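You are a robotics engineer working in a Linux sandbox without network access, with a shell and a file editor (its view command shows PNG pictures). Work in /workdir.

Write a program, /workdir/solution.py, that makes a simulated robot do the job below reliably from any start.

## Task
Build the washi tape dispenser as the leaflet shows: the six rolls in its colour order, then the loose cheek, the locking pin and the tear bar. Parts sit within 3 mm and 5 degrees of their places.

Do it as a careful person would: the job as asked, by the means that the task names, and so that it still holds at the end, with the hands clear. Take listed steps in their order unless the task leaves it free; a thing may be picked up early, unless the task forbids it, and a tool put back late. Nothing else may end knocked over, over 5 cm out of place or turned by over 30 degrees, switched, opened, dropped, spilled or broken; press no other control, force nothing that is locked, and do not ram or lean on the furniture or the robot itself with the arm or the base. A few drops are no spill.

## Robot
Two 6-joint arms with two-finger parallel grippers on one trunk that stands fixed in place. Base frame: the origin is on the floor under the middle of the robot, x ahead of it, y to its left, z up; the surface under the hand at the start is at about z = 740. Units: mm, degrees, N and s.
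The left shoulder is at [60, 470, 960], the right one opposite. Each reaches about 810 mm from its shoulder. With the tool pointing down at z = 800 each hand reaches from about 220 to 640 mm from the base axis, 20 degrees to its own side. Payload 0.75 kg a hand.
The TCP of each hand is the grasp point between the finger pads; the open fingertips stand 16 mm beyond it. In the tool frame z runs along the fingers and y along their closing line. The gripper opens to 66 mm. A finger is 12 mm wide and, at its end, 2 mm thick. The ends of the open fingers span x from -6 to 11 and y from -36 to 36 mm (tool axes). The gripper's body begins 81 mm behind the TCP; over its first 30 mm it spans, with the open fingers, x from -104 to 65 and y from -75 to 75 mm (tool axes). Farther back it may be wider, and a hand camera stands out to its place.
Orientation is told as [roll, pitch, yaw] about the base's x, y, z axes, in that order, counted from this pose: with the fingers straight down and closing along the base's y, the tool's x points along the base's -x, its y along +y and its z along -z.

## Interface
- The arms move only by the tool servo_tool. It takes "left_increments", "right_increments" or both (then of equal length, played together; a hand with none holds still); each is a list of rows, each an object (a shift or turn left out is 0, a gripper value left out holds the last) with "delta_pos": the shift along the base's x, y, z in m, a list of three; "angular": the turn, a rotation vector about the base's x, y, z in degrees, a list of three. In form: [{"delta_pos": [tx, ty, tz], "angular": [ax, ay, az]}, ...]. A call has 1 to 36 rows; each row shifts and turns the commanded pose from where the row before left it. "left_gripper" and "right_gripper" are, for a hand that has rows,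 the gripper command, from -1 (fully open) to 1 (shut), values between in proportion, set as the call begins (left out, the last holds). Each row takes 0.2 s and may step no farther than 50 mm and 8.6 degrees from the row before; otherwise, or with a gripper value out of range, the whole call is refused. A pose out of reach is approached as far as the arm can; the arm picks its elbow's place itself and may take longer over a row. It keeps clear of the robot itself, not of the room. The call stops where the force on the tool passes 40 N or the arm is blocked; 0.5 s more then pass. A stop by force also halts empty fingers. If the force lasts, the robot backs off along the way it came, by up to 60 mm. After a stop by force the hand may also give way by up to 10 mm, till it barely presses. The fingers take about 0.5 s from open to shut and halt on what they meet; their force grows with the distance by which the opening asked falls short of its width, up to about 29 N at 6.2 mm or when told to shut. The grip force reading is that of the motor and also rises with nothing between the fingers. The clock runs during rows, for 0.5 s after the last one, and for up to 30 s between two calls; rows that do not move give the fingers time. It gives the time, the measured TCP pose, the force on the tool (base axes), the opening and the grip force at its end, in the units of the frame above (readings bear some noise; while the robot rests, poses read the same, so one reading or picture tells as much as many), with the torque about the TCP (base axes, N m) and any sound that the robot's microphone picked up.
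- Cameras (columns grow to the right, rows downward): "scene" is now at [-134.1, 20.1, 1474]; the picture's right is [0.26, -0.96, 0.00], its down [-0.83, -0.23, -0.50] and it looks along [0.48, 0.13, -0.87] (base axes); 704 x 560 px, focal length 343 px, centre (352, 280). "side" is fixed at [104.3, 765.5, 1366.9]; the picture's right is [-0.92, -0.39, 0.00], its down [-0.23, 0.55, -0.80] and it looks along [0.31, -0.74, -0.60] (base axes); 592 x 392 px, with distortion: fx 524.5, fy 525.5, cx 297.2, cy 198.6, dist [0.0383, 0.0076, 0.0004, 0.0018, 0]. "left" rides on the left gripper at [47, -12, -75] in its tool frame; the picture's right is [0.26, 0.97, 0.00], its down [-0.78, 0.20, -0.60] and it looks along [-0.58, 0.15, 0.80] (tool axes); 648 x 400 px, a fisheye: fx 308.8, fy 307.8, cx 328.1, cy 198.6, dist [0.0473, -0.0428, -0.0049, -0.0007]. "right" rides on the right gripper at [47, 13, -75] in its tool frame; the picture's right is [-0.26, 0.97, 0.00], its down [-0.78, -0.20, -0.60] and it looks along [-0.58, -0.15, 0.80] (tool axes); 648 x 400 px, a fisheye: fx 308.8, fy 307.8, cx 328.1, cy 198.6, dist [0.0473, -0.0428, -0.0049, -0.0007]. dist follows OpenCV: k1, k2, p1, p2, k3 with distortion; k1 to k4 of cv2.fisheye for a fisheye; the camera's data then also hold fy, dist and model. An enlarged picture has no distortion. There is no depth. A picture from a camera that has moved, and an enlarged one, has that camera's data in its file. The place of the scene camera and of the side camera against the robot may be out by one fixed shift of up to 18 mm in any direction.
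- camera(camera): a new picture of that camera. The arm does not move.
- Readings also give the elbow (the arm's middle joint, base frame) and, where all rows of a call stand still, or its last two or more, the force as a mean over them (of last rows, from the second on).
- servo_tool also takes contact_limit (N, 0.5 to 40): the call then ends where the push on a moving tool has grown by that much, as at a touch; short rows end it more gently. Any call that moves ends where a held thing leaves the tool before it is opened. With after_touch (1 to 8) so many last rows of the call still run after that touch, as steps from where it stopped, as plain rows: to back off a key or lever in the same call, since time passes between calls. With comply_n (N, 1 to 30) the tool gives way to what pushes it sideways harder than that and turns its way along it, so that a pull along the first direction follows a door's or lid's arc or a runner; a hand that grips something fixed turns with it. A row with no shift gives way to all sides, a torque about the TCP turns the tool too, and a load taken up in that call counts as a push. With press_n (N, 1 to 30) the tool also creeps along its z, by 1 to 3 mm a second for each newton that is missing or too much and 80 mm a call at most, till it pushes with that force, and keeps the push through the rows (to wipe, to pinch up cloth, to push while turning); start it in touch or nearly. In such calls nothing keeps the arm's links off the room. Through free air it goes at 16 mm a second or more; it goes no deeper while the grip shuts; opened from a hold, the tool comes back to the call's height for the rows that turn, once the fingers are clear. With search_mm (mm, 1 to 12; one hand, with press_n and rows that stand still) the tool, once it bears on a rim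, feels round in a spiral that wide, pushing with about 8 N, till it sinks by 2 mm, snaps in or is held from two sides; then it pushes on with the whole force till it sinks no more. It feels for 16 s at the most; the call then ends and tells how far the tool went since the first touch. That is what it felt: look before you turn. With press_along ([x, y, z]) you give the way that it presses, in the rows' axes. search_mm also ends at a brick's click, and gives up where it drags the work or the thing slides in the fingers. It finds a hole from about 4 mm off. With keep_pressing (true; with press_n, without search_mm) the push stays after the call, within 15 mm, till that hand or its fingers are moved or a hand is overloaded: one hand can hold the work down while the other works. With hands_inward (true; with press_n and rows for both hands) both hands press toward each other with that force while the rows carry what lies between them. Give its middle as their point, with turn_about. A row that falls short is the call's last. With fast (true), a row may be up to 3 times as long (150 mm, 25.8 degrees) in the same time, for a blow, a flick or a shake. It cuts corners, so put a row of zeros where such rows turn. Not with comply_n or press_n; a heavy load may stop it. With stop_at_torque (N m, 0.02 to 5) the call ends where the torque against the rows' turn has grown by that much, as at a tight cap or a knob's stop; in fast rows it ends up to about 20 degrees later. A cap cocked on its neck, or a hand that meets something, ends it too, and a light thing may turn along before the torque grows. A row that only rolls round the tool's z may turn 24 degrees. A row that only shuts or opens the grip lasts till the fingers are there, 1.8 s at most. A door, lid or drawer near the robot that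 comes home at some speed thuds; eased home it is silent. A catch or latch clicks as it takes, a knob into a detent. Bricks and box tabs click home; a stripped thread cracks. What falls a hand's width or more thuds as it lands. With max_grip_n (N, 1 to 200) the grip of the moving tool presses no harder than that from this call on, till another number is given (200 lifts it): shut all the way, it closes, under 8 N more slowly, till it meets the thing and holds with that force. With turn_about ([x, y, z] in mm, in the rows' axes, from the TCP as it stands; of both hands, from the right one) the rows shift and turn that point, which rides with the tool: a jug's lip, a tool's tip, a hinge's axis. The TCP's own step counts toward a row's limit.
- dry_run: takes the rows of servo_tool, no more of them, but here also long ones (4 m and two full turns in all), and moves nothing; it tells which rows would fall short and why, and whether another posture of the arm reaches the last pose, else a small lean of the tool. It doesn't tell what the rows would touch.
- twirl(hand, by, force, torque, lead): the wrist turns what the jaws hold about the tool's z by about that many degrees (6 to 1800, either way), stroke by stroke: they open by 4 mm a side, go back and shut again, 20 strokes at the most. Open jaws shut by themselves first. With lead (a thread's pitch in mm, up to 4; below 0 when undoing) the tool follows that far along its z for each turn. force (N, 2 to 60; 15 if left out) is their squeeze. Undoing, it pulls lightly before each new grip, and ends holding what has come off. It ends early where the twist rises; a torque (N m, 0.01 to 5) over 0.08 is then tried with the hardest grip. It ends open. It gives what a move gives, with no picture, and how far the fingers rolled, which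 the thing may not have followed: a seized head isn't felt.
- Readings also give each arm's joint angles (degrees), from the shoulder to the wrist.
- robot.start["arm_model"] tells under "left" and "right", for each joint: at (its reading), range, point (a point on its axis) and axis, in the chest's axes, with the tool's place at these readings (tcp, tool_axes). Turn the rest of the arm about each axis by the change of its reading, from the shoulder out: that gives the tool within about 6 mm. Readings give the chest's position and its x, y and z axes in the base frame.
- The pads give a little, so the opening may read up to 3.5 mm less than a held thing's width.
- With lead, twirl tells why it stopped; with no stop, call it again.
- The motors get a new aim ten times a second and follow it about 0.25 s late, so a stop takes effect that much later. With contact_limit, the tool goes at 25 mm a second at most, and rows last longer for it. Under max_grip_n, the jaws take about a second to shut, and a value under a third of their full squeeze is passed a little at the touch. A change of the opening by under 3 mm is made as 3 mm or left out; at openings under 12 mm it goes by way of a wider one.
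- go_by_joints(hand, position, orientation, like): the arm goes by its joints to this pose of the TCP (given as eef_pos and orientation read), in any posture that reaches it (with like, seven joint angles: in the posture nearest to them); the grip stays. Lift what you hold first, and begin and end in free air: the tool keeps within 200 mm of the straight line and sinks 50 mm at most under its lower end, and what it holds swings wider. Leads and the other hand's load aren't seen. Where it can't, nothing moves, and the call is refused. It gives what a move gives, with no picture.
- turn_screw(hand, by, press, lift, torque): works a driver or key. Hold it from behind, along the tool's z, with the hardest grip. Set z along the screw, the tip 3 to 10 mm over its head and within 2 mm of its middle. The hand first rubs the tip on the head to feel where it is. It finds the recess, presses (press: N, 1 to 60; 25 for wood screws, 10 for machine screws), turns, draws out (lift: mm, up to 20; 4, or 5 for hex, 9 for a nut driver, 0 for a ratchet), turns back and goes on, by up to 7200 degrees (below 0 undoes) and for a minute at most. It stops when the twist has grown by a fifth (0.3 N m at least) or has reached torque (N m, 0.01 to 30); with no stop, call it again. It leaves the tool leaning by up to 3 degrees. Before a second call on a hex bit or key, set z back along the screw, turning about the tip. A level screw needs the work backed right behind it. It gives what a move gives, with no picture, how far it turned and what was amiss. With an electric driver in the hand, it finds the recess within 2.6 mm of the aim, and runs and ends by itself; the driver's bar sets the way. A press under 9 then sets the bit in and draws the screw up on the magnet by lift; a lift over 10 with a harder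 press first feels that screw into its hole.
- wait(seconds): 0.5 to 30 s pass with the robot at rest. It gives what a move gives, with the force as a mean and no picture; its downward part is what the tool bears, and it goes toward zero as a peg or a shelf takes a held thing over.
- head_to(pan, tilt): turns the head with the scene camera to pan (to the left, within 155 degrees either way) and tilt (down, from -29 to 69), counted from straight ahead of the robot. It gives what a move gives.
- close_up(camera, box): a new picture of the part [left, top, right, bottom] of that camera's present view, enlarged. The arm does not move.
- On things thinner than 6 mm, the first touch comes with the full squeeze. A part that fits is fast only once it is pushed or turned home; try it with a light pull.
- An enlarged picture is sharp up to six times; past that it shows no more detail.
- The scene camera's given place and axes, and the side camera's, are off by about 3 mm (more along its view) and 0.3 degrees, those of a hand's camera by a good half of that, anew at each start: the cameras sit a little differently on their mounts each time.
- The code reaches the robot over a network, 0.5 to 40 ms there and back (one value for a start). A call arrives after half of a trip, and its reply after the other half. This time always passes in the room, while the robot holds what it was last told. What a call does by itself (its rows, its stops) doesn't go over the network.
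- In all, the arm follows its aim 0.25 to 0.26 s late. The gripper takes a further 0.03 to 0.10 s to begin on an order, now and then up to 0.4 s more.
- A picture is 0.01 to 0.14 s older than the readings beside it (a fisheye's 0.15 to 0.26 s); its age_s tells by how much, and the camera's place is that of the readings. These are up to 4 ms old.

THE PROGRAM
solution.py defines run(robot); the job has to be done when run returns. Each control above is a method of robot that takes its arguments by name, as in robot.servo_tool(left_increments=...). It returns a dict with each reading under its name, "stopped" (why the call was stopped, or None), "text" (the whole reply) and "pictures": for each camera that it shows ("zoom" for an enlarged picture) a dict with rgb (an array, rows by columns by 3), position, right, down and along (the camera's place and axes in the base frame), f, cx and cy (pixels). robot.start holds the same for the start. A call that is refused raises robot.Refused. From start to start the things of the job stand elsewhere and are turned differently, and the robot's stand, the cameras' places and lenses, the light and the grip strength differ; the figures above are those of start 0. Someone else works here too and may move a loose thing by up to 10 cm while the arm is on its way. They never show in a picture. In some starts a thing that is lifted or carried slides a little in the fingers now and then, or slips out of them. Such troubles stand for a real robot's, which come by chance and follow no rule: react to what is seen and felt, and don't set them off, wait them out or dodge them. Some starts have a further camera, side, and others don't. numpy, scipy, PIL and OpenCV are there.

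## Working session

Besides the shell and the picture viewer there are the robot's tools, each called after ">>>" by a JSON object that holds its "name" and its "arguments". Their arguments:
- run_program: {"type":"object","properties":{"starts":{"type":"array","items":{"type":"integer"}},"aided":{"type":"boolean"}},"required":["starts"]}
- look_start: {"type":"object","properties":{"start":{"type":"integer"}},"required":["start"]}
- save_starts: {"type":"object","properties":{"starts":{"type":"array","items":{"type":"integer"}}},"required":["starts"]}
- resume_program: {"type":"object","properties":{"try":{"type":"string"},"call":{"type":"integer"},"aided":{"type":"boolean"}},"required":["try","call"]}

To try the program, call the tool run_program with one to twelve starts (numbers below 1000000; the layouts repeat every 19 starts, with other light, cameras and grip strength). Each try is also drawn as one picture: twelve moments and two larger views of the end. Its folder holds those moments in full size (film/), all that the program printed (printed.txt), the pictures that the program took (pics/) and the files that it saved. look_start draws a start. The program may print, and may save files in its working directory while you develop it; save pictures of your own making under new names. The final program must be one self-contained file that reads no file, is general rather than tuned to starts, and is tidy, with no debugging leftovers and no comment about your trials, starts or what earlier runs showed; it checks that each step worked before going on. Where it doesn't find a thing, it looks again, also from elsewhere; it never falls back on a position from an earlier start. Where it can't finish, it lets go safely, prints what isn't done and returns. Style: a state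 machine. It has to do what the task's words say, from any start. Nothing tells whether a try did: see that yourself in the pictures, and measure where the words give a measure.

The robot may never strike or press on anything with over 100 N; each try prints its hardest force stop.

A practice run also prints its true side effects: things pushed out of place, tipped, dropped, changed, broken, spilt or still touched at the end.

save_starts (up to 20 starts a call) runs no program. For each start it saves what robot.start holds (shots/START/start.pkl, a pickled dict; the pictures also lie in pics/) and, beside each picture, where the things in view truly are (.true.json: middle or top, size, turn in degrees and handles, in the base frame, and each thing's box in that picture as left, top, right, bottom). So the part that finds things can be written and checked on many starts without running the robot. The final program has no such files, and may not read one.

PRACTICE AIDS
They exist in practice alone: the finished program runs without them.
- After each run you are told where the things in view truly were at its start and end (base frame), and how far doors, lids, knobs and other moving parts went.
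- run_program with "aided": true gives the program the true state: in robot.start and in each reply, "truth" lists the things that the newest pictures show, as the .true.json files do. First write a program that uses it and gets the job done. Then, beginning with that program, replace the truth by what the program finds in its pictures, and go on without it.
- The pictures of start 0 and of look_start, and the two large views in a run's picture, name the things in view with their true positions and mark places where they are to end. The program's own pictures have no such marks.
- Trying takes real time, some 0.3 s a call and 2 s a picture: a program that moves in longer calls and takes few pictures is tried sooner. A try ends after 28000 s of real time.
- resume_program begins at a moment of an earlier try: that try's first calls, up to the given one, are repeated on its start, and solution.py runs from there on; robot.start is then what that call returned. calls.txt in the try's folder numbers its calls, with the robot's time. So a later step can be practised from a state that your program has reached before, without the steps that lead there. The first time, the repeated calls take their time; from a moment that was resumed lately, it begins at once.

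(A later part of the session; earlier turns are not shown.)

View /workdir/pics/order0.png

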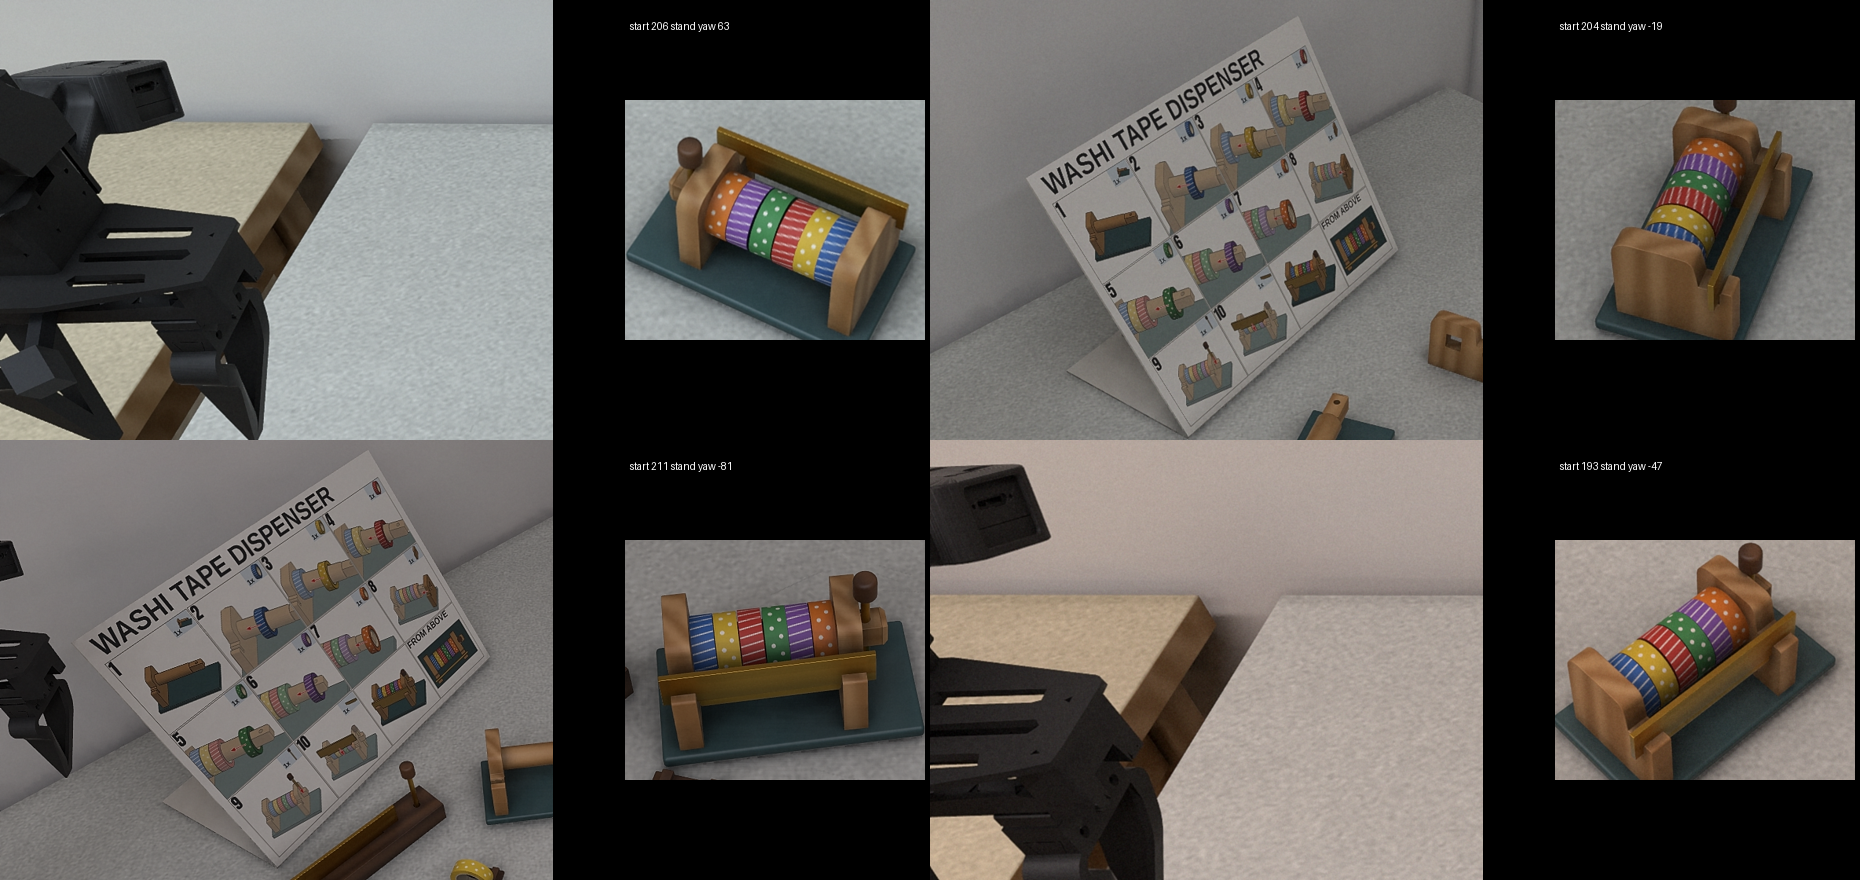

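View /workdir/pics/order1.png

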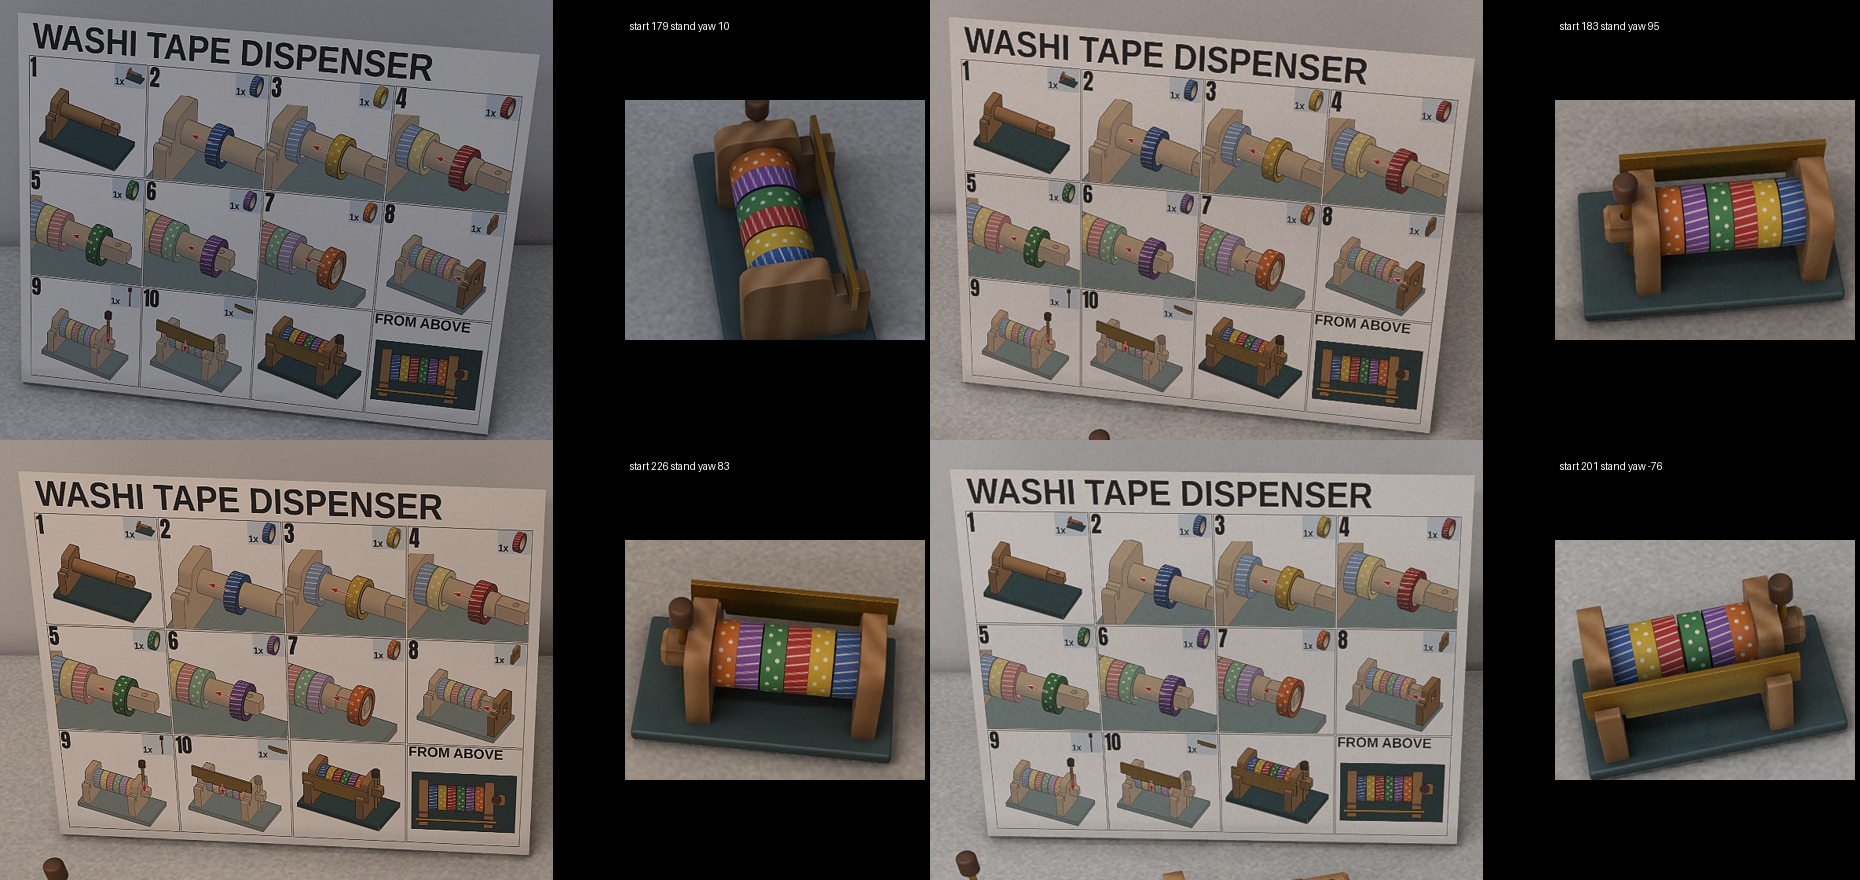

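View /workdir/pics/order2.png

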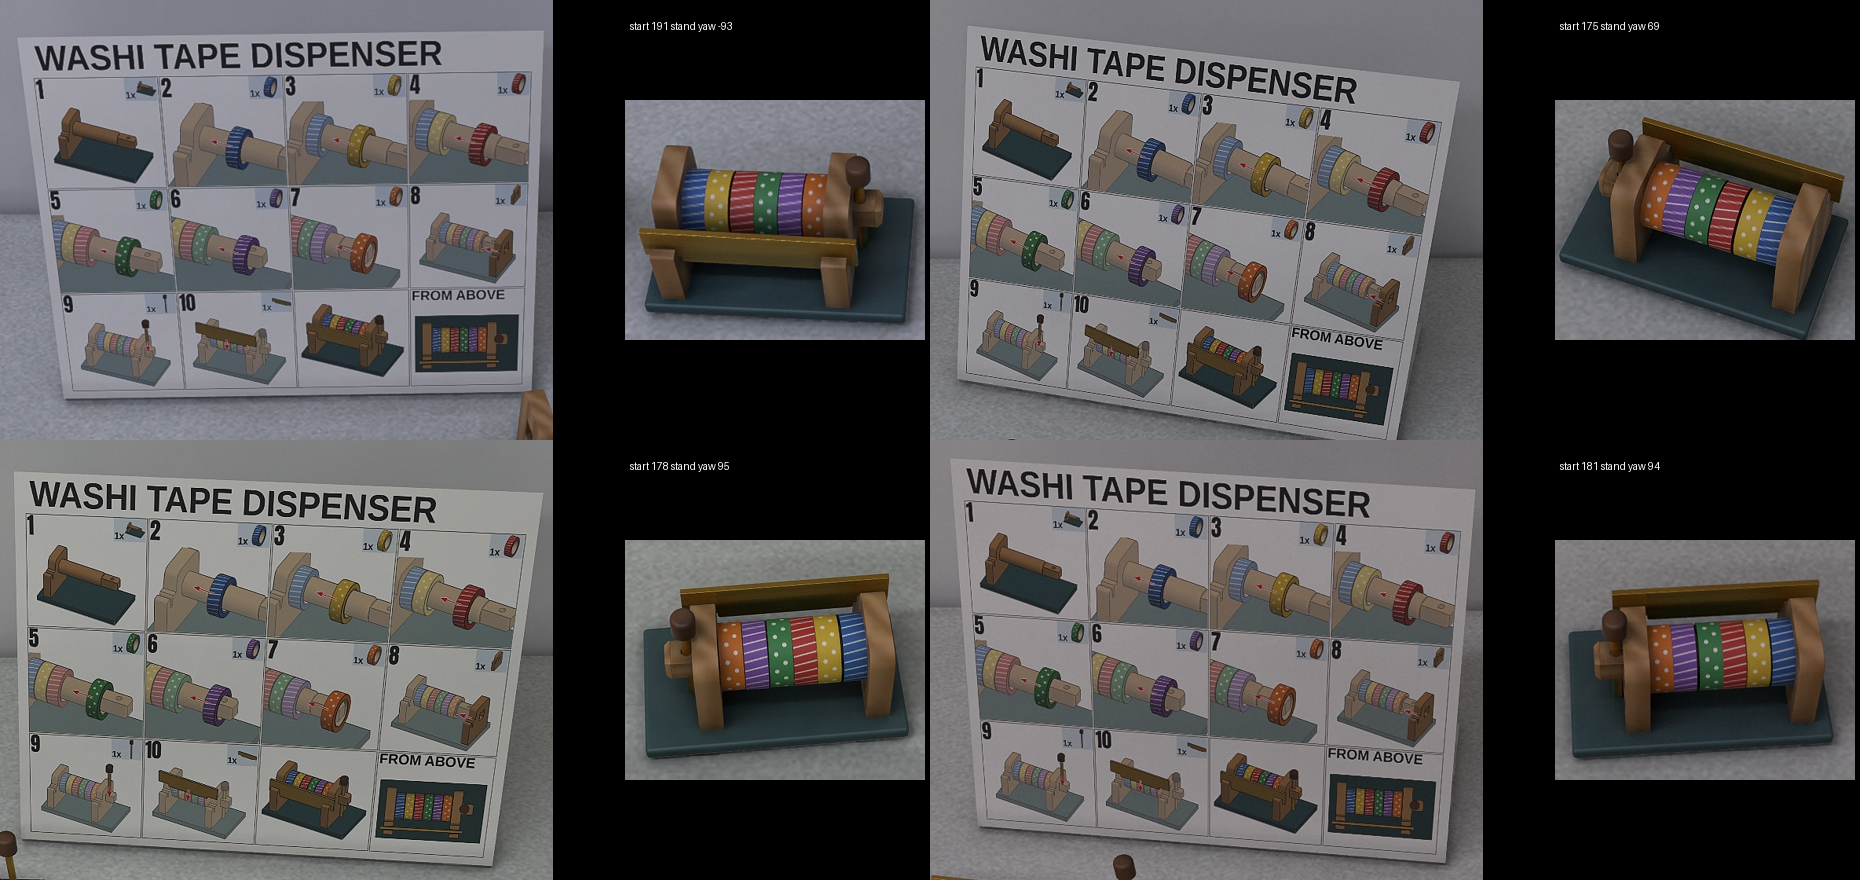

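>>> {"name": "run_program", "arguments": {"starts": [168,209,195,196,199,203,205,208,215,223,225,230]}}

```text
start 168: the program ran to its end; ended at 1348 s after 933 calls; force stops 0; side effects: none; picture: runs/039_start168/film.png
truly, at the start (base frame, mm): dispenser stand middle [528.0, -29.0, 782.0], turned 63.0 degrees; washi roll middle [411.0, -292.0, 767.0], turned -94.0 degrees; washi roll middle [337.0, 183.0, 767.0], turned -91.0 degrees; washi roll middle [340.0, 293.0, 767.0], turned -91.0 degrees; washi roll middle [407.0, -347.0, 767.0], turned -94.0 degrees; washi roll middle [339.0, 238.0, 767.0], turned -91.0 degrees; washi roll middle [414.0, -237.0, 767.0], turned -94.0 degrees; loose cheek middle [535.0, -258.0, 776.0], turned -82.0 degrees; locking pin middle [476.0, 238.0, 790.0], turned -77.0 degrees; tear bar middle [455.0, 334.0, 776.0], turned -77.0 degrees; roll rest middle [339.0, 238.0, 745.0], turned -91.0 degrees; parts block middle [460.0, 312.0, 753.0], turned -77.0 degrees; roll rest middle [411.0, -292.0, 745.0], turned -94.0 degrees; leaflet middle [751.0, 40.0, 873.0], turned -93.0 degrees
truly, at the end (base frame, mm): dispenser stand middle [340.0, -17.0, 782.0], turned 61.0 degrees; washi roll middle [309.0, -59.0, 794.0], turned 151.0 degrees; washi roll middle [316.0, -46.0, 794.0], turned -29.0 degrees; washi roll middle [324.0, -33.0, 794.0], turned 151.0 degrees; washi roll middle [332.0, -17.0, 794.0], turned -29.0 degrees; washi roll middle [340.0, -3.0, 794.0], turned 151.0 degrees; washi roll middle [348.0, 10.0, 794.0], turned -30.0 degrees; loose cheek middle [365.0, 19.0, 788.0], turned 60.0 degrees; locking pin middle [362.0, 34.0, 798.0], turned -65.0 degrees; tear bar middle [364.0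, -43.0, 800.0], turned -120.0 degrees; roll rest middle [408.0, -292.0, 745.0], turned -95.0 degrees; parts block middle [460.0, 312.0, 753.0], turned -77.0 degrees; roll rest middle [343.0, 238.0, 745.0], turned -92.0 degrees
draw_near: the stand is not where it was
The dispenser is built.

start 209: the program ran to its end; ended at 818 s after 555 calls; force stops 0; side effects: none; picture: runs/039_start209/film.png
truly, at the start (base frame, mm): dispenser stand middle [383.0, -12.0, 782.0], turned 162.0 degrees; washi roll middle [288.0, -195.0, 767.0], turned -67.0 degrees; washi roll middle [380.0, 260.0, 767.0], turned -74.0 degrees; washi roll middle [350.0, 366.0, 767.0], turned -74.0 degrees; washi roll middle [309.0, -246.0, 767.0], turned -67.0 degrees; washi roll middle [365.0, 313.0, 767.0], turned -74.0 degrees; washi roll middle [267.0, -144.0, 767.0], turned -67.0 degrees; loose cheek middle [549.0, -203.0, 776.0], turned -105.0 degrees; locking pin middle [532.0, 168.0, 790.0], turned -76.0 degrees; tear bar middle [507.0, 263.0, 776.0], turned -76.0 degrees; roll rest middle [288.0, -195.0, 745.0], turned -67.0 degrees; roll rest middle [365.0, 313.0, 745.0], turned -74.0 degrees; parts block middle [513.0, 241.0, 753.0], turned -76.0 degrees
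truly, at the end (base frame, mm): dispenser stand middle [383.0, -12.0, 782.0], turned 162.0 degrees; washi roll middle [431.0, -35.0, 794.0], turned -108.0 degrees; washi roll middle [415.0, -30.0, 794.0], turned -107.0 degrees; washi roll middle [400.0, -25.0, 794.0], turned -108.0 degrees; washi roll middle [384.0, -20.0, 794.0], turned -108.0 degrees; washi roll middle [370.0, -15.0, 794.0], turned 72.0 degrees; washi roll middle [356.0, -11.0, 794.0], turned -107.0 degrees; loose cheek middle [343.0, 4.0, 788.0], turned 163.0 degrees; locking pin middle [329.0, -3.0, 798.0], turned -128.0 degrees; tear bar middle [404.0, 15.0, 800.0], turned 162.0 degrees; roll rest middle [367.0, 314.0, 745.0], turned -75.0 degrees; roll rest middle [286.0, -196.0, 745.0], turned -67.0 degrees; parts block middle [513.0, 241.0, 753.0], turned -75.0 degrees
The dispenser is built.

start 195: the program ran to its end; ended at 913 s after 632 calls; force stops 0; side effects: none; picture: runs/039_start195/film.png
truly, at the start (base frame, mm): dispenser stand middle [469.0, 38.0, 782.0], turned -15.0 degrees; washi roll middle [387.0, -257.0, 767.0], turned -93.0 degrees; washi roll middle [416.0, 270.0, 767.0], turned -54.0 degrees; washi roll middle [351.0, 359.0, 767.0], turned -54.0 degrees; washi roll middle [384.0, -312.0, 767.0], turned -93.0 degrees; washi roll middle [384.0, 314.0, 767.0], turned -54.0 degrees; washi roll middle [390.0, -202.0, 767.0], turned -93.0 degrees; loose cheek middle [578.0, -92.0, 776.0], turned -97.0 degrees; locking pin middle [631.0, 275.0, 790.0], turned -90.0 degrees; tear bar middle [630.0, 373.0, 776.0], turned -90.0 degrees; roll rest middle [384.0, 314.0, 745.0], turned -54.0 degrees; roll rest middle [387.0, -257.0, 745.0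], turned -93.0 degrees; parts block middle [631.0, 350.0, 753.0], turned -90.0 degrees
truly, at the end (base frame, mm): dispenser stand middle [386.0, 14.0, 782.0], turned -16.0 degrees; washi roll middle [338.0, 35.0, 794.0], turned 74.0 degrees; washi roll middle [353.0, 30.0, 794.0], turned -106.0 degrees; washi roll middle [368.0, 26.0, 794.0], turned -106.0 degrees; washi roll middle [383.0, 22.0, 794.0], turned 74.0 degrees; washi roll middle [398.0, 18.0, 794.0], turned -106.0 degrees; washi roll middle [414.0, 13.0, 794.0], turned 74.0 degrees; loose cheek middle [426.0, 0.0, 788.0], turned -16.0 degrees; locking pin middle [441.0, 5.0, 798.0], turned -92.0 degrees; tear bar middle [366.0, -13.0, 800.0], turned -15.0 degrees; roll rest middle [386.0, 316.0, 745.0], turned -54.0 degrees; roll rest middle [385.0, -258.0, 745.0], turned -92.0 degrees
The dispenser is built.

start 196: the program ran to its end; ended at 871 s after 605 calls; force stops 0; side effects: none; picture: runs/039_start196/film.png
truly, at the start (base frame, mm): dispenser stand middle [396.0, 57.0, 782.0], turned -44.0 degrees; washi roll middle [250.0, -263.0, 767.0], turned -79.0 degrees; washi roll middle [297.0, 246.0, 767.0], turned -109.0 degrees; washi roll middle [333.0, 350.0, 767.0], turned -109.0 degrees; washi roll middle [260.0, -317.0, 767.0], turned -79.0 degrees; washi roll middle [315.0, 298.0, 767.0], turned -109.0 degrees; washi roll middle [240.0, -209.0, 767.0], turned -79.0 degrees; loose cheek middle [495.0, -201.0, 776.0], turned -51.0 degrees; locking pin middle [430.0, 250.0, 790.0], turned -98.0 degrees; tear bar middle [443.0, 348.0, 776.0], turned -98.0 degrees; roll rest middle [315.0, 298.0, 745.0], turned -109.0 degrees; parts block middle [440.0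, 325.0, 753.0], turned -98.0 degrees; roll rest middle [250.0, -263.0, 745.0], turned -79.0 degrees; leaflet middle [682.0, -40.0, 873.0], turned -90.0 degrees
truly, at the end (base frame, mm): dispenser stand middle [359.0, 66.0, 782.0], turned -44.0 degrees; washi roll middle [326.0, 107.0, 794.0], turned 46.0 degrees; washi roll middle [337.0, 97.0, 794.0], turned 46.0 degrees; washi roll middle [350.0, 85.0, 794.0], turned -134.0 degrees; washi roll middle [360.0, 75.0, 794.0], turned 46.0 degrees; washi roll middle [372.0, 64.0, 794.0], turned -133.0 degrees; washi roll middle [383.0, 53.0, 794.0], turned 46.0 degrees; loose cheek middle [388.0, 34.0, 788.0], turned -42.0 degrees; locking pin middle [404.0, 33.0, 798.0], turned -5.0 degrees; tear bar middle [328.0, 51.0, 800.0], turned -44.0 degrees; roll rest middle [317.0, 296.0, 745.0], turned -110.0 degrees; parts block middle [441.0, 325.0, 753.0], turned -97.0 degrees; roll rest middle [246.0, -263.0, 745.0], turned -79.0 degrees
The dispenser is built.

start 199: the program ran to its end; ended at 855 s after 590 calls; force stops 0; side effects: none; picture: runs/039_start199/film.png
truly, at the start (base frame, mm): dispenser stand middle [417.0, 10.0, 782.0], turned -66.0 degrees; washi roll middle [327.0, -197.0, 767.0], turned -54.0 degrees; washi roll middle [395.0, 264.0, 767.0], turned -71.0 degrees; washi roll middle [359.0, 368.0, 767.0], turned -71.0 degrees; washi roll middle [359.0, -242.0, 767.0], turned -54.0 degrees; washi roll middle [377.0, 316.0, 767.0], turned -71.0 degrees; washi roll middle [294.0, -153.0, 767.0], turned -54.0 degrees; loose cheek middle [533.0, -165.0, 776.0], turned -94.0 degrees; locking pin middle [524.0, 204.0, 790.0], turned -115.0 degrees; tear bar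 middle [565.0, 293.0, 776.0], turned -115.0 degrees; roll rest middle [327.0, -197.0, 745.0], turned -54.0 degrees; roll rest middle [377.0, 316.0, 745.0], turned -71.0 degrees
truly, at the end (base frame, mm): dispenser stand middle [343.0, 74.0, 782.0], turned -66.0 degrees; washi roll middle [328.0, 124.0, 794.0], turned 24.0 degrees; washi roll middle [334.0, 110.0, 794.0], turned 24.0 degrees; washi roll middle [341.0, 95.0, 794.0], turned 24.0 degrees; washi roll middle [347.0, 81.0, 794.0], turned 24.0 degrees; washi roll middle [354.0, 66.0, 794.0], turned 24.0 degrees; washi roll middle [360.0, 52.0, 794.0], turned 24.0 degrees; loose cheek middle [358.0, 34.0, 788.0], turned -66.0 degrees; locking pin middle [372.0, 27.0, 798.0], turned -101.0 degrees; tear bar middle [309.0, 71.0, 800.0], turned -65.0 degrees; roll rest middle [382.0, 318.0, 745.0], turned -71.0 degrees; roll rest middle [329.0, -195.0, 745.0], turned -54.0 degrees; parts block middle [556.0, 272.0, 753.0], turned -115.0 degrees
The dispenser is built.

start 203: the program ran to its end; ended at 927 s after 628 calls; force stops 0; side effects: none; picture: runs/039_start203/film.png
truly, at the start (base frame, mm): dispenser stand middle [475.0, 6.0, 782.0], turned 145.0 degrees; washi roll middle [422.0, -269.0, 767.0], turned -104.0 degrees; washi roll middle [372.0, 189.0, 767.0], turned -101.0 degrees; washi roll middle [393.0, 297.0, 767.0], turned -101.0 degrees; washi roll middle [409.0, -323.0, 767.0], turned -104.0 degrees; washi roll middle [383.0, 243.0, 767.0], turned -101.0 degrees; washi roll middle [435.0, -216.0, 767.0], turned -104.0 degrees; loose cheek middle [575.0, -234.0, 776.0], turned -105.0 degrees; locking pin middle [587.0, 155.0, 790.0], turned -97.0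 degrees; tear bar middle [598.0, 252.0, 776.0], turned -97.0 degrees; roll rest middle [422.0, -269.0, 745.0], turned -104.0 degrees; roll rest middle [383.0, 243.0, 745.0], turned -101.0 degrees; leaflet middle [748.0, 6.0, 873.0], turned -89.0 degrees
truly, at the end (base frame, mm): dispenser stand middle [387.0, -11.0, 782.0], turned 174.0 degrees; washi roll middle [438.0, -24.0, 794.0], turned 84.0 degrees; washi roll middle [421.0, -22.0, 794.0], turned -96.0 degrees; washi roll middle [405.0, -20.0, 794.0], turned -96.0 degrees; washi roll middle [390.0, -19.0, 794.0], turned 84.0 degrees; washi roll middle [374.0, -17.0, 794.0], turned 84.0 degrees; washi roll middle [360.0, -16.0, 794.0], turned 83.0 degrees; loose cheek middle [345.0, -3.0, 788.0], turned 174.0 degrees; locking pin middle [331.0, -13.0, 798.0], turned 165.0 degrees; tear bar middle [404.0, 19.0, 800.0], turned -6.0 degrees; roll rest middle [377.0, 244.0, 745.0], turned -100.0 degrees; roll rest middle [425.0, -270.0, 745.0], turned -104.0 degrees
draw_near: the stand is not where it was
The dispenser is built.

start 205: the program ran to its end; ended at 836 s after 572 calls; force stops 0; side effects: none; picture: runs/039_start205/film.png
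truly, at the start (base frame, mm): dispenser stand middle [471.0, 49.0, 782.0], turned -144.0 degrees; washi roll middle [333.0, -238.0, 767.0], turned -104.0 degrees; washi roll middle [308.0, 231.0, 767.0], turned -76.0 degrees; washi roll middle [280.0, 337.0, 767.0], turned -76.0 degrees; washi roll middle [319.0, -291.0, 767.0], turned -104.0 degrees; washi roll middle [294.0, 284.0, 767.0], turned -76.0 degrees; washi roll middle [346.0, -184.0, 767.0], turned -104.0 degrees; loose cheek middle [481.0, -170.0, 776.0], turned -72.0 degrees; locking pin middle [497.0, 199.0, 790.0], turned -86.0 degrees; tear bar middle [490.0, 297.0, 776.0], turned -86.0 degrees; roll rest middle [294.0, 284.0, 745.0], turned -76.0 degrees; parts block middle [492.0, 275.0, 753.0], turned -86.0 degrees; roll rest middle [333.0, -238.0, 745.0], turned -104.0 degrees; leaflet middle [719.0, 59.0, 873.0], turned -92.0 degrees
truly, at the end (base frame, mm): dispenser stand middle [353.0, 18.0, 782.0], turned -144.0 degrees; washi roll middle [400.0, 43.0, 794.0], turned 126.0 degrees; washi roll middle [386.0, 33.0, 794.0], turned 126.0 degrees; washi roll middle [373.0, 24.0, 794.0], turned -54.0 degrees; washi roll middle [361.0, 15.0, 794.0], turned -54.0 degrees; washi roll middle [348.0, 5.0, 794.0], turned -54.0 degrees; washi roll middle [336.0, -4.0, 794.0], turned -49.0 degrees; loose cheek middle [317.0, -5.0, 788.0], turned -144.0 degrees; locking pin middle [312.0, -20.0, 798.0], turned -72.0 degrees; tear bar middle [345.0, 51.0, 800.0], turned -144.0 degrees; roll rest middle [298.0, 285.0, 745.0], turned -75.0 degrees; roll rest middle [331.0, -237.0, 745.0], turned -105.0 degrees; parts block middle [492.0, 275.0, 753.0], turned -86.0 degrees
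The dispenser is built.

start 208: the program ran to its end; ended at 1216 s after 811 calls; force stops 0; side effects: none; picture: runs/039_start208/film.png
truly, at the start (base frame, mm): dispenser stand middle [410.0, -4.0, 782.0], turned 109.0 degrees; washi roll middle [284.0, -279.0, 767.0], turned -108.0 degrees; washi roll middle [406.0, 275.0, 767.0], turned -81.0 degrees; washi roll middle [389.0, 384.0, 767.0], turned -81.0 degrees; washi roll middle [267.0, -332.0, 767.0], turned -108.0 degrees; washi roll middle [397.0, 330.0, 767.0], turned -81.0 degrees; washi roll middle [301.0, -227.0, 767.0], turned -108.0 degrees; loose cheek middle [505.0, -224.0, 776.0], turned -85.0 degrees; locking pin middle [529.0, 186.0, 790.0], turned -72.0 degrees; tear bar middle [499.0, 279.0, 776.0], turned -72.0 degrees; roll rest middle [284.0, -279.0, 745.0], turned -108.0 degrees; roll rest middle [397.0, 330.0, 745.0], turned -81.0 degrees; parts block middle [506.0, 258.0, 753.0], turned -72.0 degrees
truly, at the end (base frame, mm): dispenser stand middle [332.0, -13.0, 782.0], turned 110.0 degrees; washi roll middle [344.0, -64.0, 794.0], turned 20.0 degrees; washi roll middle [338.0, -49.0, 794.0], turned 20.0 degrees; washi roll middle [333.0, -34.0, 794.0], turned -160.0 degrees; washi roll middle [327.0, -20.0, 794.0], turned 20.0 degrees; washi roll middle [322.0, -4.0, 794.0], turned -160.0 degrees; washi roll middle [317.0, 10.0, 794.0], turned 20.0 degrees; loose cheek middle [320.0, 29.0, 788.0], turned 108.0 degrees; locking pin middle [307.0, 36.0, 798.0], turned -137.0 degrees; tear bar middle [367.0, -13.0, 800.0], turned -70.0 degrees; roll rest middle [289.0, -281.0, 745.0], turned -108.0 degrees; roll rest middle [402.0, 330.0, 745.0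], turned -80.0 degrees; parts block middle [505.0, 259.0, 753.0], turned -72.0 degrees
insert: the pin is not seen in the left hand
The dispenser is built.

start 215: the program ran to its end; ended at 868 s after 590 calls; force stops 0; side effects: none; picture: runs/039_start215/film.png
truly, at the start (base frame, mm): dispenser stand middle [396.0, 57.0, 782.0], turned -44.0 degrees; washi roll middle [250.0, -263.0, 767.0], turned -79.0 degrees; washi roll middle [297.0, 246.0, 767.0], turned -109.0 degrees; washi roll middle [333.0, 350.0, 767.0], turned -109.0 degrees; washi roll middle [260.0, -317.0, 767.0], turned -79.0 degrees; washi roll middle [315.0, 298.0, 767.0], turned -109.0 degrees; washi roll middle [240.0, -209.0, 767.0], turned -79.0 degrees; loose cheek middle [495.0, -201.0, 776.0], turned -51.0 degrees; locking pin middle [430.0, 251.0, 790.0], turned -98.0 degrees; tear bar middle [443.0, 348.0, 776.0], turned -98.0 degrees; roll rest middle [250.0, -263.0, 745.0], turned -79.0 degrees; roll rest middle [315.0, 298.0, 745.0], turned -109.0 degrees; parts block middle [440.0, 325.0, 753.0], turned -98.0 degrees
truly, at the end (base frame, mm): dispenser stand middle [332.0, 25.0, 782.0], turned -39.0 degrees; washi roll middle [296.0, 64.0, 794.0], turned 51.0 degrees; washi roll middle [308.0, 54.0, 794.0], turned -129.0 degrees; washi roll middle [320.0, 44.0, 794.0], turned -129.0 degrees; washi roll middle [332.0, 34.0, 794.0], turned 51.0 degrees; washi roll middle [345.0, 24.0, 794.0], turned -130.0 degrees; washi roll middle [358.0, 13.0, 794.0], turned 51.0 degrees; loose cheek middle [364.0, -5.0, 788.0], turned -40.0 degrees; locking pin middle [380.0, -4.0, 798.0], turned 0.0 degrees; tear bar middle [303.0, 8.0, 800.0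], turned 140.0 degrees; roll rest middle [316.0, 298.0, 745.0], turned -110.0 degrees; parts block middle [440.0, 326.0, 753.0], turned -98.0 degrees; roll rest middle [247.0, -263.0, 745.0], turned -79.0 degrees
draw_near: the stand is not where it was
The dispenser is built.

start 223: the program ran to its end; ended at 917 s after 623 calls; force stops 0; side effects: none; picture: runs/039_start223/film.png
truly, at the start (base frame, mm): dispenser stand middle [513.0, 42.0, 782.0], turned -19.0 degrees; washi roll middle [609.0, -238.0, 767.0], turned -58.0 degrees; washi roll middle [312.0, 20.0, 767.0], turned -43.0 degrees; washi roll middle [232.0, 95.0, 767.0], turned -43.0 degrees; washi roll middle [638.0, -285.0, 767.0], turned -58.0 degrees; washi roll middle [272.0, 57.0, 767.0], turned -43.0 degrees; washi roll middle [579.0, -192.0, 767.0], turned -58.0 degrees; loose cheek middle [688.0, -113.0, 776.0], turned -28.0 degrees; locking pin middle [457.0, 299.0, 790.0], turned -22.0 degrees; tear bar middle [366.0, 336.0, 776.0], turned -22.0 degrees; roll rest middle [272.0, 57.0, 745.0], turned -43.0 degrees; parts block middle [387.0, 327.0, 753.0], turned -22.0 degrees; roll rest middle [609.0, -238.0, 745.0], turned -58.0 degrees
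truly, at the end (base frame, mm): dispenser stand middle [480.0, 19.0, 782.0], turned -19.0 degrees; washi roll middle [433.0, 42.0, 794.0], turned 71.0 degrees; washi roll middle [448.0, 37.0, 794.0], turned 71.0 degrees; washi roll middle [463.0, 32.0, 794.0], turned 71.0 degrees; washi roll middle [477.0, 27.0, 794.0], turned 71.0 degrees; washi roll middle [493.0, 22.0, 794.0], turned 71.0 degrees; washi roll middle [507.0, 17.0, 794.0], turned 72.0 degrees; loose cheek middle [519.0, 3.0, 788.0], turned -18.0 degrees; locking pin middle [534.0, 8.0, 798.0], turned 45.0 degrees; tear bar middle [458.0, -7.0, 800.0], turned -18.0 degrees; parts block middle [387.0, 327.0, 753.0], turned -22.0 degrees
The dispenser is built.

start 225: the program ran to its end; ended at 992 s after 656 calls; force stops 0; side effects: none; picture: runs/039_start225/film.png
truly, at the start (base frame, mm): dispenser stand middle [528.0, -29.0, 782.0], turned 63.0 degrees; washi roll middle [411.0, -292.0, 767.0], turned -94.0 degrees; washi roll middle [337.0, 183.0, 767.0], turned -91.0 degrees; washi roll middle [340.0, 293.0, 767.0], turned -91.0 degrees; washi roll middle [407.0, -347.0, 767.0], turned -94.0 degrees; washi roll middle [339.0, 238.0, 767.0], turned -91.0 degrees; washi roll middle [414.0, -237.0, 767.0], turned -94.0 degrees; loose cheek middle [535.0, -258.0, 776.0], turned -82.0 degrees; locking pin middle [476.0, 238.0, 790.0], turned -77.0 degrees; tear bar middle [455.0, 334.0, 776.0], turned -77.0 degrees; roll rest middle [411.0, -292.0, 745.0], turned -94.0 degrees; roll rest middle [339.0, 238.0, 745.0], turned -91.0 degrees; parts block middle [460.0, 312.0, 753.0], turned -77.0 degrees
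truly, at the end (base frame, mm): dispenser stand middle [336.0, -19.0, 782.0], turned 68.0 degrees; washi roll middle [310.0, -65.0, 794.0], turned -22.0 degrees; washi roll middle [316.0, -51.0, 794.0], turned -22.0 degrees; washi roll middle [322.0, -35.0, 794.0], turned -22.0 degrees; washi roll middle [328.0, -21.0, 794.0], turned -22.0 degrees; washi roll middle [334.0, -6.0, 794.0], turned 158.0 degrees; washi roll middle [340.0, 8.0, 794.0], turned -22.0 degrees; loose cheek middle [355.0, 19.0, 788.0], turned 68.0 degrees; locking pin middle [351.0, 34.0, 798.0], turned -77.0 degrees; tear bar middle [361.0, -42.0, 800.0], turned -112.0 degrees; roll rest middle [404.0, -291.0, 745.0], turned -94.0 degrees; parts block middle [461.0, 311.0, 753.0], turned -77.0 degrees; roll rest middle [337.0, 238.0, 745.0], turned -93.0 degrees
The dispenser is built.

start 230: the program ran to its end; ended at 909 s after 644 calls; force stops 0; side effects: none; picture: runs/039_start230/film.png
truly, at the start (base frame, mm): dispenser stand middle [496.0, 44.0, 782.0], turned -81.0 degrees; washi roll middle [556.0, -205.0, 767.0], turned -75.0 degrees; washi roll middle [347.0, 129.0, 767.0], turned -14.0 degrees; washi roll middle [240.0, 155.0, 767.0], turned -14.0 degrees; washi roll middle [570.0, -259.0, 767.0], turned -75.0 degrees; washi roll middle [293.0, 142.0, 767.0], turned -14.0 degrees; washi roll middle [541.0, -152.0, 767.0], turned -75.0 degrees; loose cheek middle [647.0, -92.0, 776.0], turned -49.0 degrees; locking pin middle [448.0, 203.0, 790.0], turned -42.0 degrees; tear bar middle [375.0, 269.0, 776.0], turned -42.0 degrees; roll rest middle [556.0, -205.0, 745.0], turned -75.0 degrees; roll rest middle [293.0, 142.0, 745.0], turned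 -14.0 degrees; parts block middle [392.0, 254.0, 753.0], turned -42.0 degrees; leaflet middle [603.0, 332.0, 873.0], turned -30.0 degrees
truly, at the end (base frame, mm): dispenser stand middle [451.0, 60.0, 782.0], turned -81.0 degrees; washi roll middle [449.0, 112.0, 794.0], turned 9.0 degrees; washi roll middle [452.0, 97.0, 794.0], turned 10.0 degrees; washi roll middle [455.0, 81.0, 794.0], turned 9.0 degrees; washi roll middle [457.0, 66.0, 794.0], turned 9.0 degrees; washi roll middle [460.0, 50.0, 794.0], turned 9.0 degrees; washi roll middle [462.0, 34.0, 794.0], turned 9.0 degrees; loose cheek middle [455.0, 17.0, 788.0], turned -81.0 degrees; locking pin middle [467.0, 7.0, 798.0], turned 77.0 degrees; tear bar middle [418.0, 66.0, 800.0], turned -81.0 degrees; parts block middle [393.0, 253.0, 753.0], turned -42.0 degrees; leaflet middle [603.0, 332.0, 873.0], turned -30.0 degrees; roll rest middle [294.0, 145.0, 745.0], turned -12.0 degrees
The dispenser is built.
```

```bash
cd /workdir && cat > chk39.py <<'E'
import numpy as np, solution as S
D={168:((340,-17,61),[(309,-59),(316,-46),(324,-33),(332,-17),(340,-3),(348,10)],(365,19),(362,34),(364,-43)),
209:((383,-12,162),[(431,-35),(415,-30),(400,-25),(384,-20),(370,-15),(356,-11)],(343,4),(329,-3),(404,15)),
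195:((386,14,-16),[(338,35),(353,30),(368,26),(383,22),(398,18),(414,13)],(426,0),(441,5),(366,-13)),
196:((359,66,-44),[(326,107),(337,97),(350,85),(360,75),(372,64),(383,53)],(388,34),(404,33),(328,51)),
199:((343,74,-66),[(328,124),(334,110),(341,95),(347,81),(354,66),(360,52)],(358,34),(372,27),(309,71)),
203:((387,-11,174),[(438,-24),(421,-22),(405,-20),(390,-19),(374,-17),(360,-16)],(345,-3),(331,-13),(404,19)),
205:((353,18,-144),[(400,43),(386,33),(373,24),(361,15),(348,5),(336,-4)],(317,-5),(312,-20),(345,51)),
208:((332,-13,110),[(344,-64),(338,-49),(333,-34),(327,-20),(322,-4),(317,10)],(320,29),(307,36),(367,-13)),
215:((332,25,-39),[(296,64),(308,54),(320,44),(332,34),(345,24),(358,13)],(364,-5),(380,-4),(303,8)),
223:((480,19,-19),[(433,42),(448,37),(463,32),(477,27),(493,22),(507,17)],(519,3),(534,8),(458,-7)),
225:((336,-19,68),[(310,-65),(316,-51),(322,-35),(328,-21),(334,-6),(340,8)],(355,19),(351,34),(361,-42)),
230:((451,60,-81),[(449,112),(452,97),(455,81),(457,66),(460,50),(462,34)],(455,17),(467,7),(418,66))}
if __name__=='__main__':
  for k,(st,rolls,ch,pin,bar) in D.items():
    a=np.radians(st[2]);R=np.array([[np.cos(a),np.sin(a)],[-np.sin(a),np.cos(a)]])
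    f=lambda p:R@(np.array(p[:2])-st[:2])
    e=np.array([f(r)-p[:2,3] for r,p in zip(rolls,S.ROLL_PLACES)])
    print(k,'rolls along',np.round(e[:,0],1),'max',np.round(np.linalg.norm(e,axis=1).max(),1),'cheek',np.round(f(ch),1),'pin',np.round(f(pin),1),'bar',np.round(f(bar),1))
E
python3 chk39.py
cat > seq.py <<'E'
import glob,json,sys,numpy as np
from PIL import Image,ImageDraw
run,x,y=sys.argv[1],float(sys.argv[2]),float(sys.argv[3]);st=np.array([x,y,790.]);T=[]
for f in sorted(glob.glob(f'runs/{run}/pics/*_zoom.json')):
    j=json.load(open(f))
    if j['position'][2]<1300: continue
    v=st-np.array(j['position']);z=v@np.array(j['along'])
    u,w,s=j['cx']+j['f']*(v@np.array(j['right']))/z,j['cy']+j['f']*(v@np.array(j['down']))/z,j['f']/z
    im=Image.open(f[:-5]+'.png')
    if abs(u-im.width/2)<25*s and abs(w-im.height/2)<25*s:
        c=im.crop((int(u-95*s),int(w-80*s),int(u+95*s),int(w+80*s))).resize((570,480),Image.LANCZOS);ImageDraw.Draw(c).text((5,5),f[-14:],fill='red');T.append(c)
print(len(T));idx=eval(sys.argv[4]);T=[T[i] for i in idx]
M=Image.new('RGB',(570*3,480*((len(T)+2)//3)))
for i,t in enumerate(T):M.paste(t,((i%3)*570,(i//3)*480))
M.save('pics/seq.png')
E
python3 seq.py 039_start205 353 18 "[5,6,7,8,-4,-1]"
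```

```text
168 rolls along [ 0.  -0.9 -1.4  0.8  1.2  0.7] max 1.6 cheek [43.6 -4.4] pin [55.3  5.5] bar [-11.1 -33.6]
209 rolls along [-1.   0.1  0.2  1.2  0.4 -0.8] max 1.3 cheek [43.  -2.9] pin [54.1  8.1] bar [-11.6 -32.2]
195 rolls along [-0.1 -0.  -0.2 -0.4 -0.6  0.4] max 0.7 cheek [42.3 -2.4] pin [55.4  6.5] bar [-11.8 -31.5]
196 rolls along [-0.4 -1.3  0.7 -0.9 -0.3 -0.5] max 1.3 cheek [43.1 -2.9] pin [55.3  7.5] bar [-11.9 -32.3]
199 rolls along [ 0.  -0.5  0.4 -0.1  0.7  0.3] max 0.8 cheek [42.6 -2.6] pin [54.7  7.4] bar [-11.1 -32.3]
203 rolls along [-0.3  1.1  1.5  0.9  1.3 -0.4] max 1.5 cheek [42.6 -3.6] pin [55.5  7.8] bar [-13.8 -31.6]
205 rolls along [-0.9  0.6  0.7 -0.   0.6 -0.1] max 1.0 cheek [42.6 -2.6] pin [55.5  6.6] bar [-12.9 -31.4]
208 rolls along [-0.2  0.2  0.3 -0.2  0.8 -0. ] max 1.1 cheek [43.6 -3.1] pin [54.6  6.7] bar [-12.  -32.9]
215 rolls along [-0.7 -0.8 -0.9 -1.  -0.3  1. ] max 1.0 cheek [43.7 -3.2] pin [55.6  7.7] bar [-11.8 -31.5]
223 rolls along [-0.1 -0.   0.1 -0.8  0.3 -0.6] max 0.9 cheek [42.1 -2.4] pin [54.6  7.2] bar [-12.3 -31.7]
225 rolls along [-0.6 -1.1  0.3 -0.2  0.3 -0.2] max 1.2 cheek [42.4 -3.4] pin [54.8  5.9] bar [-12.  -31.8]
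230 rolls along [ 0.1 -0.3  0.3 -0.3  0.2  0.7] max 0.9 cheek [43.1 -2.8] pin [54.9  7.5] bar [-11.1 -31.7]
21
```

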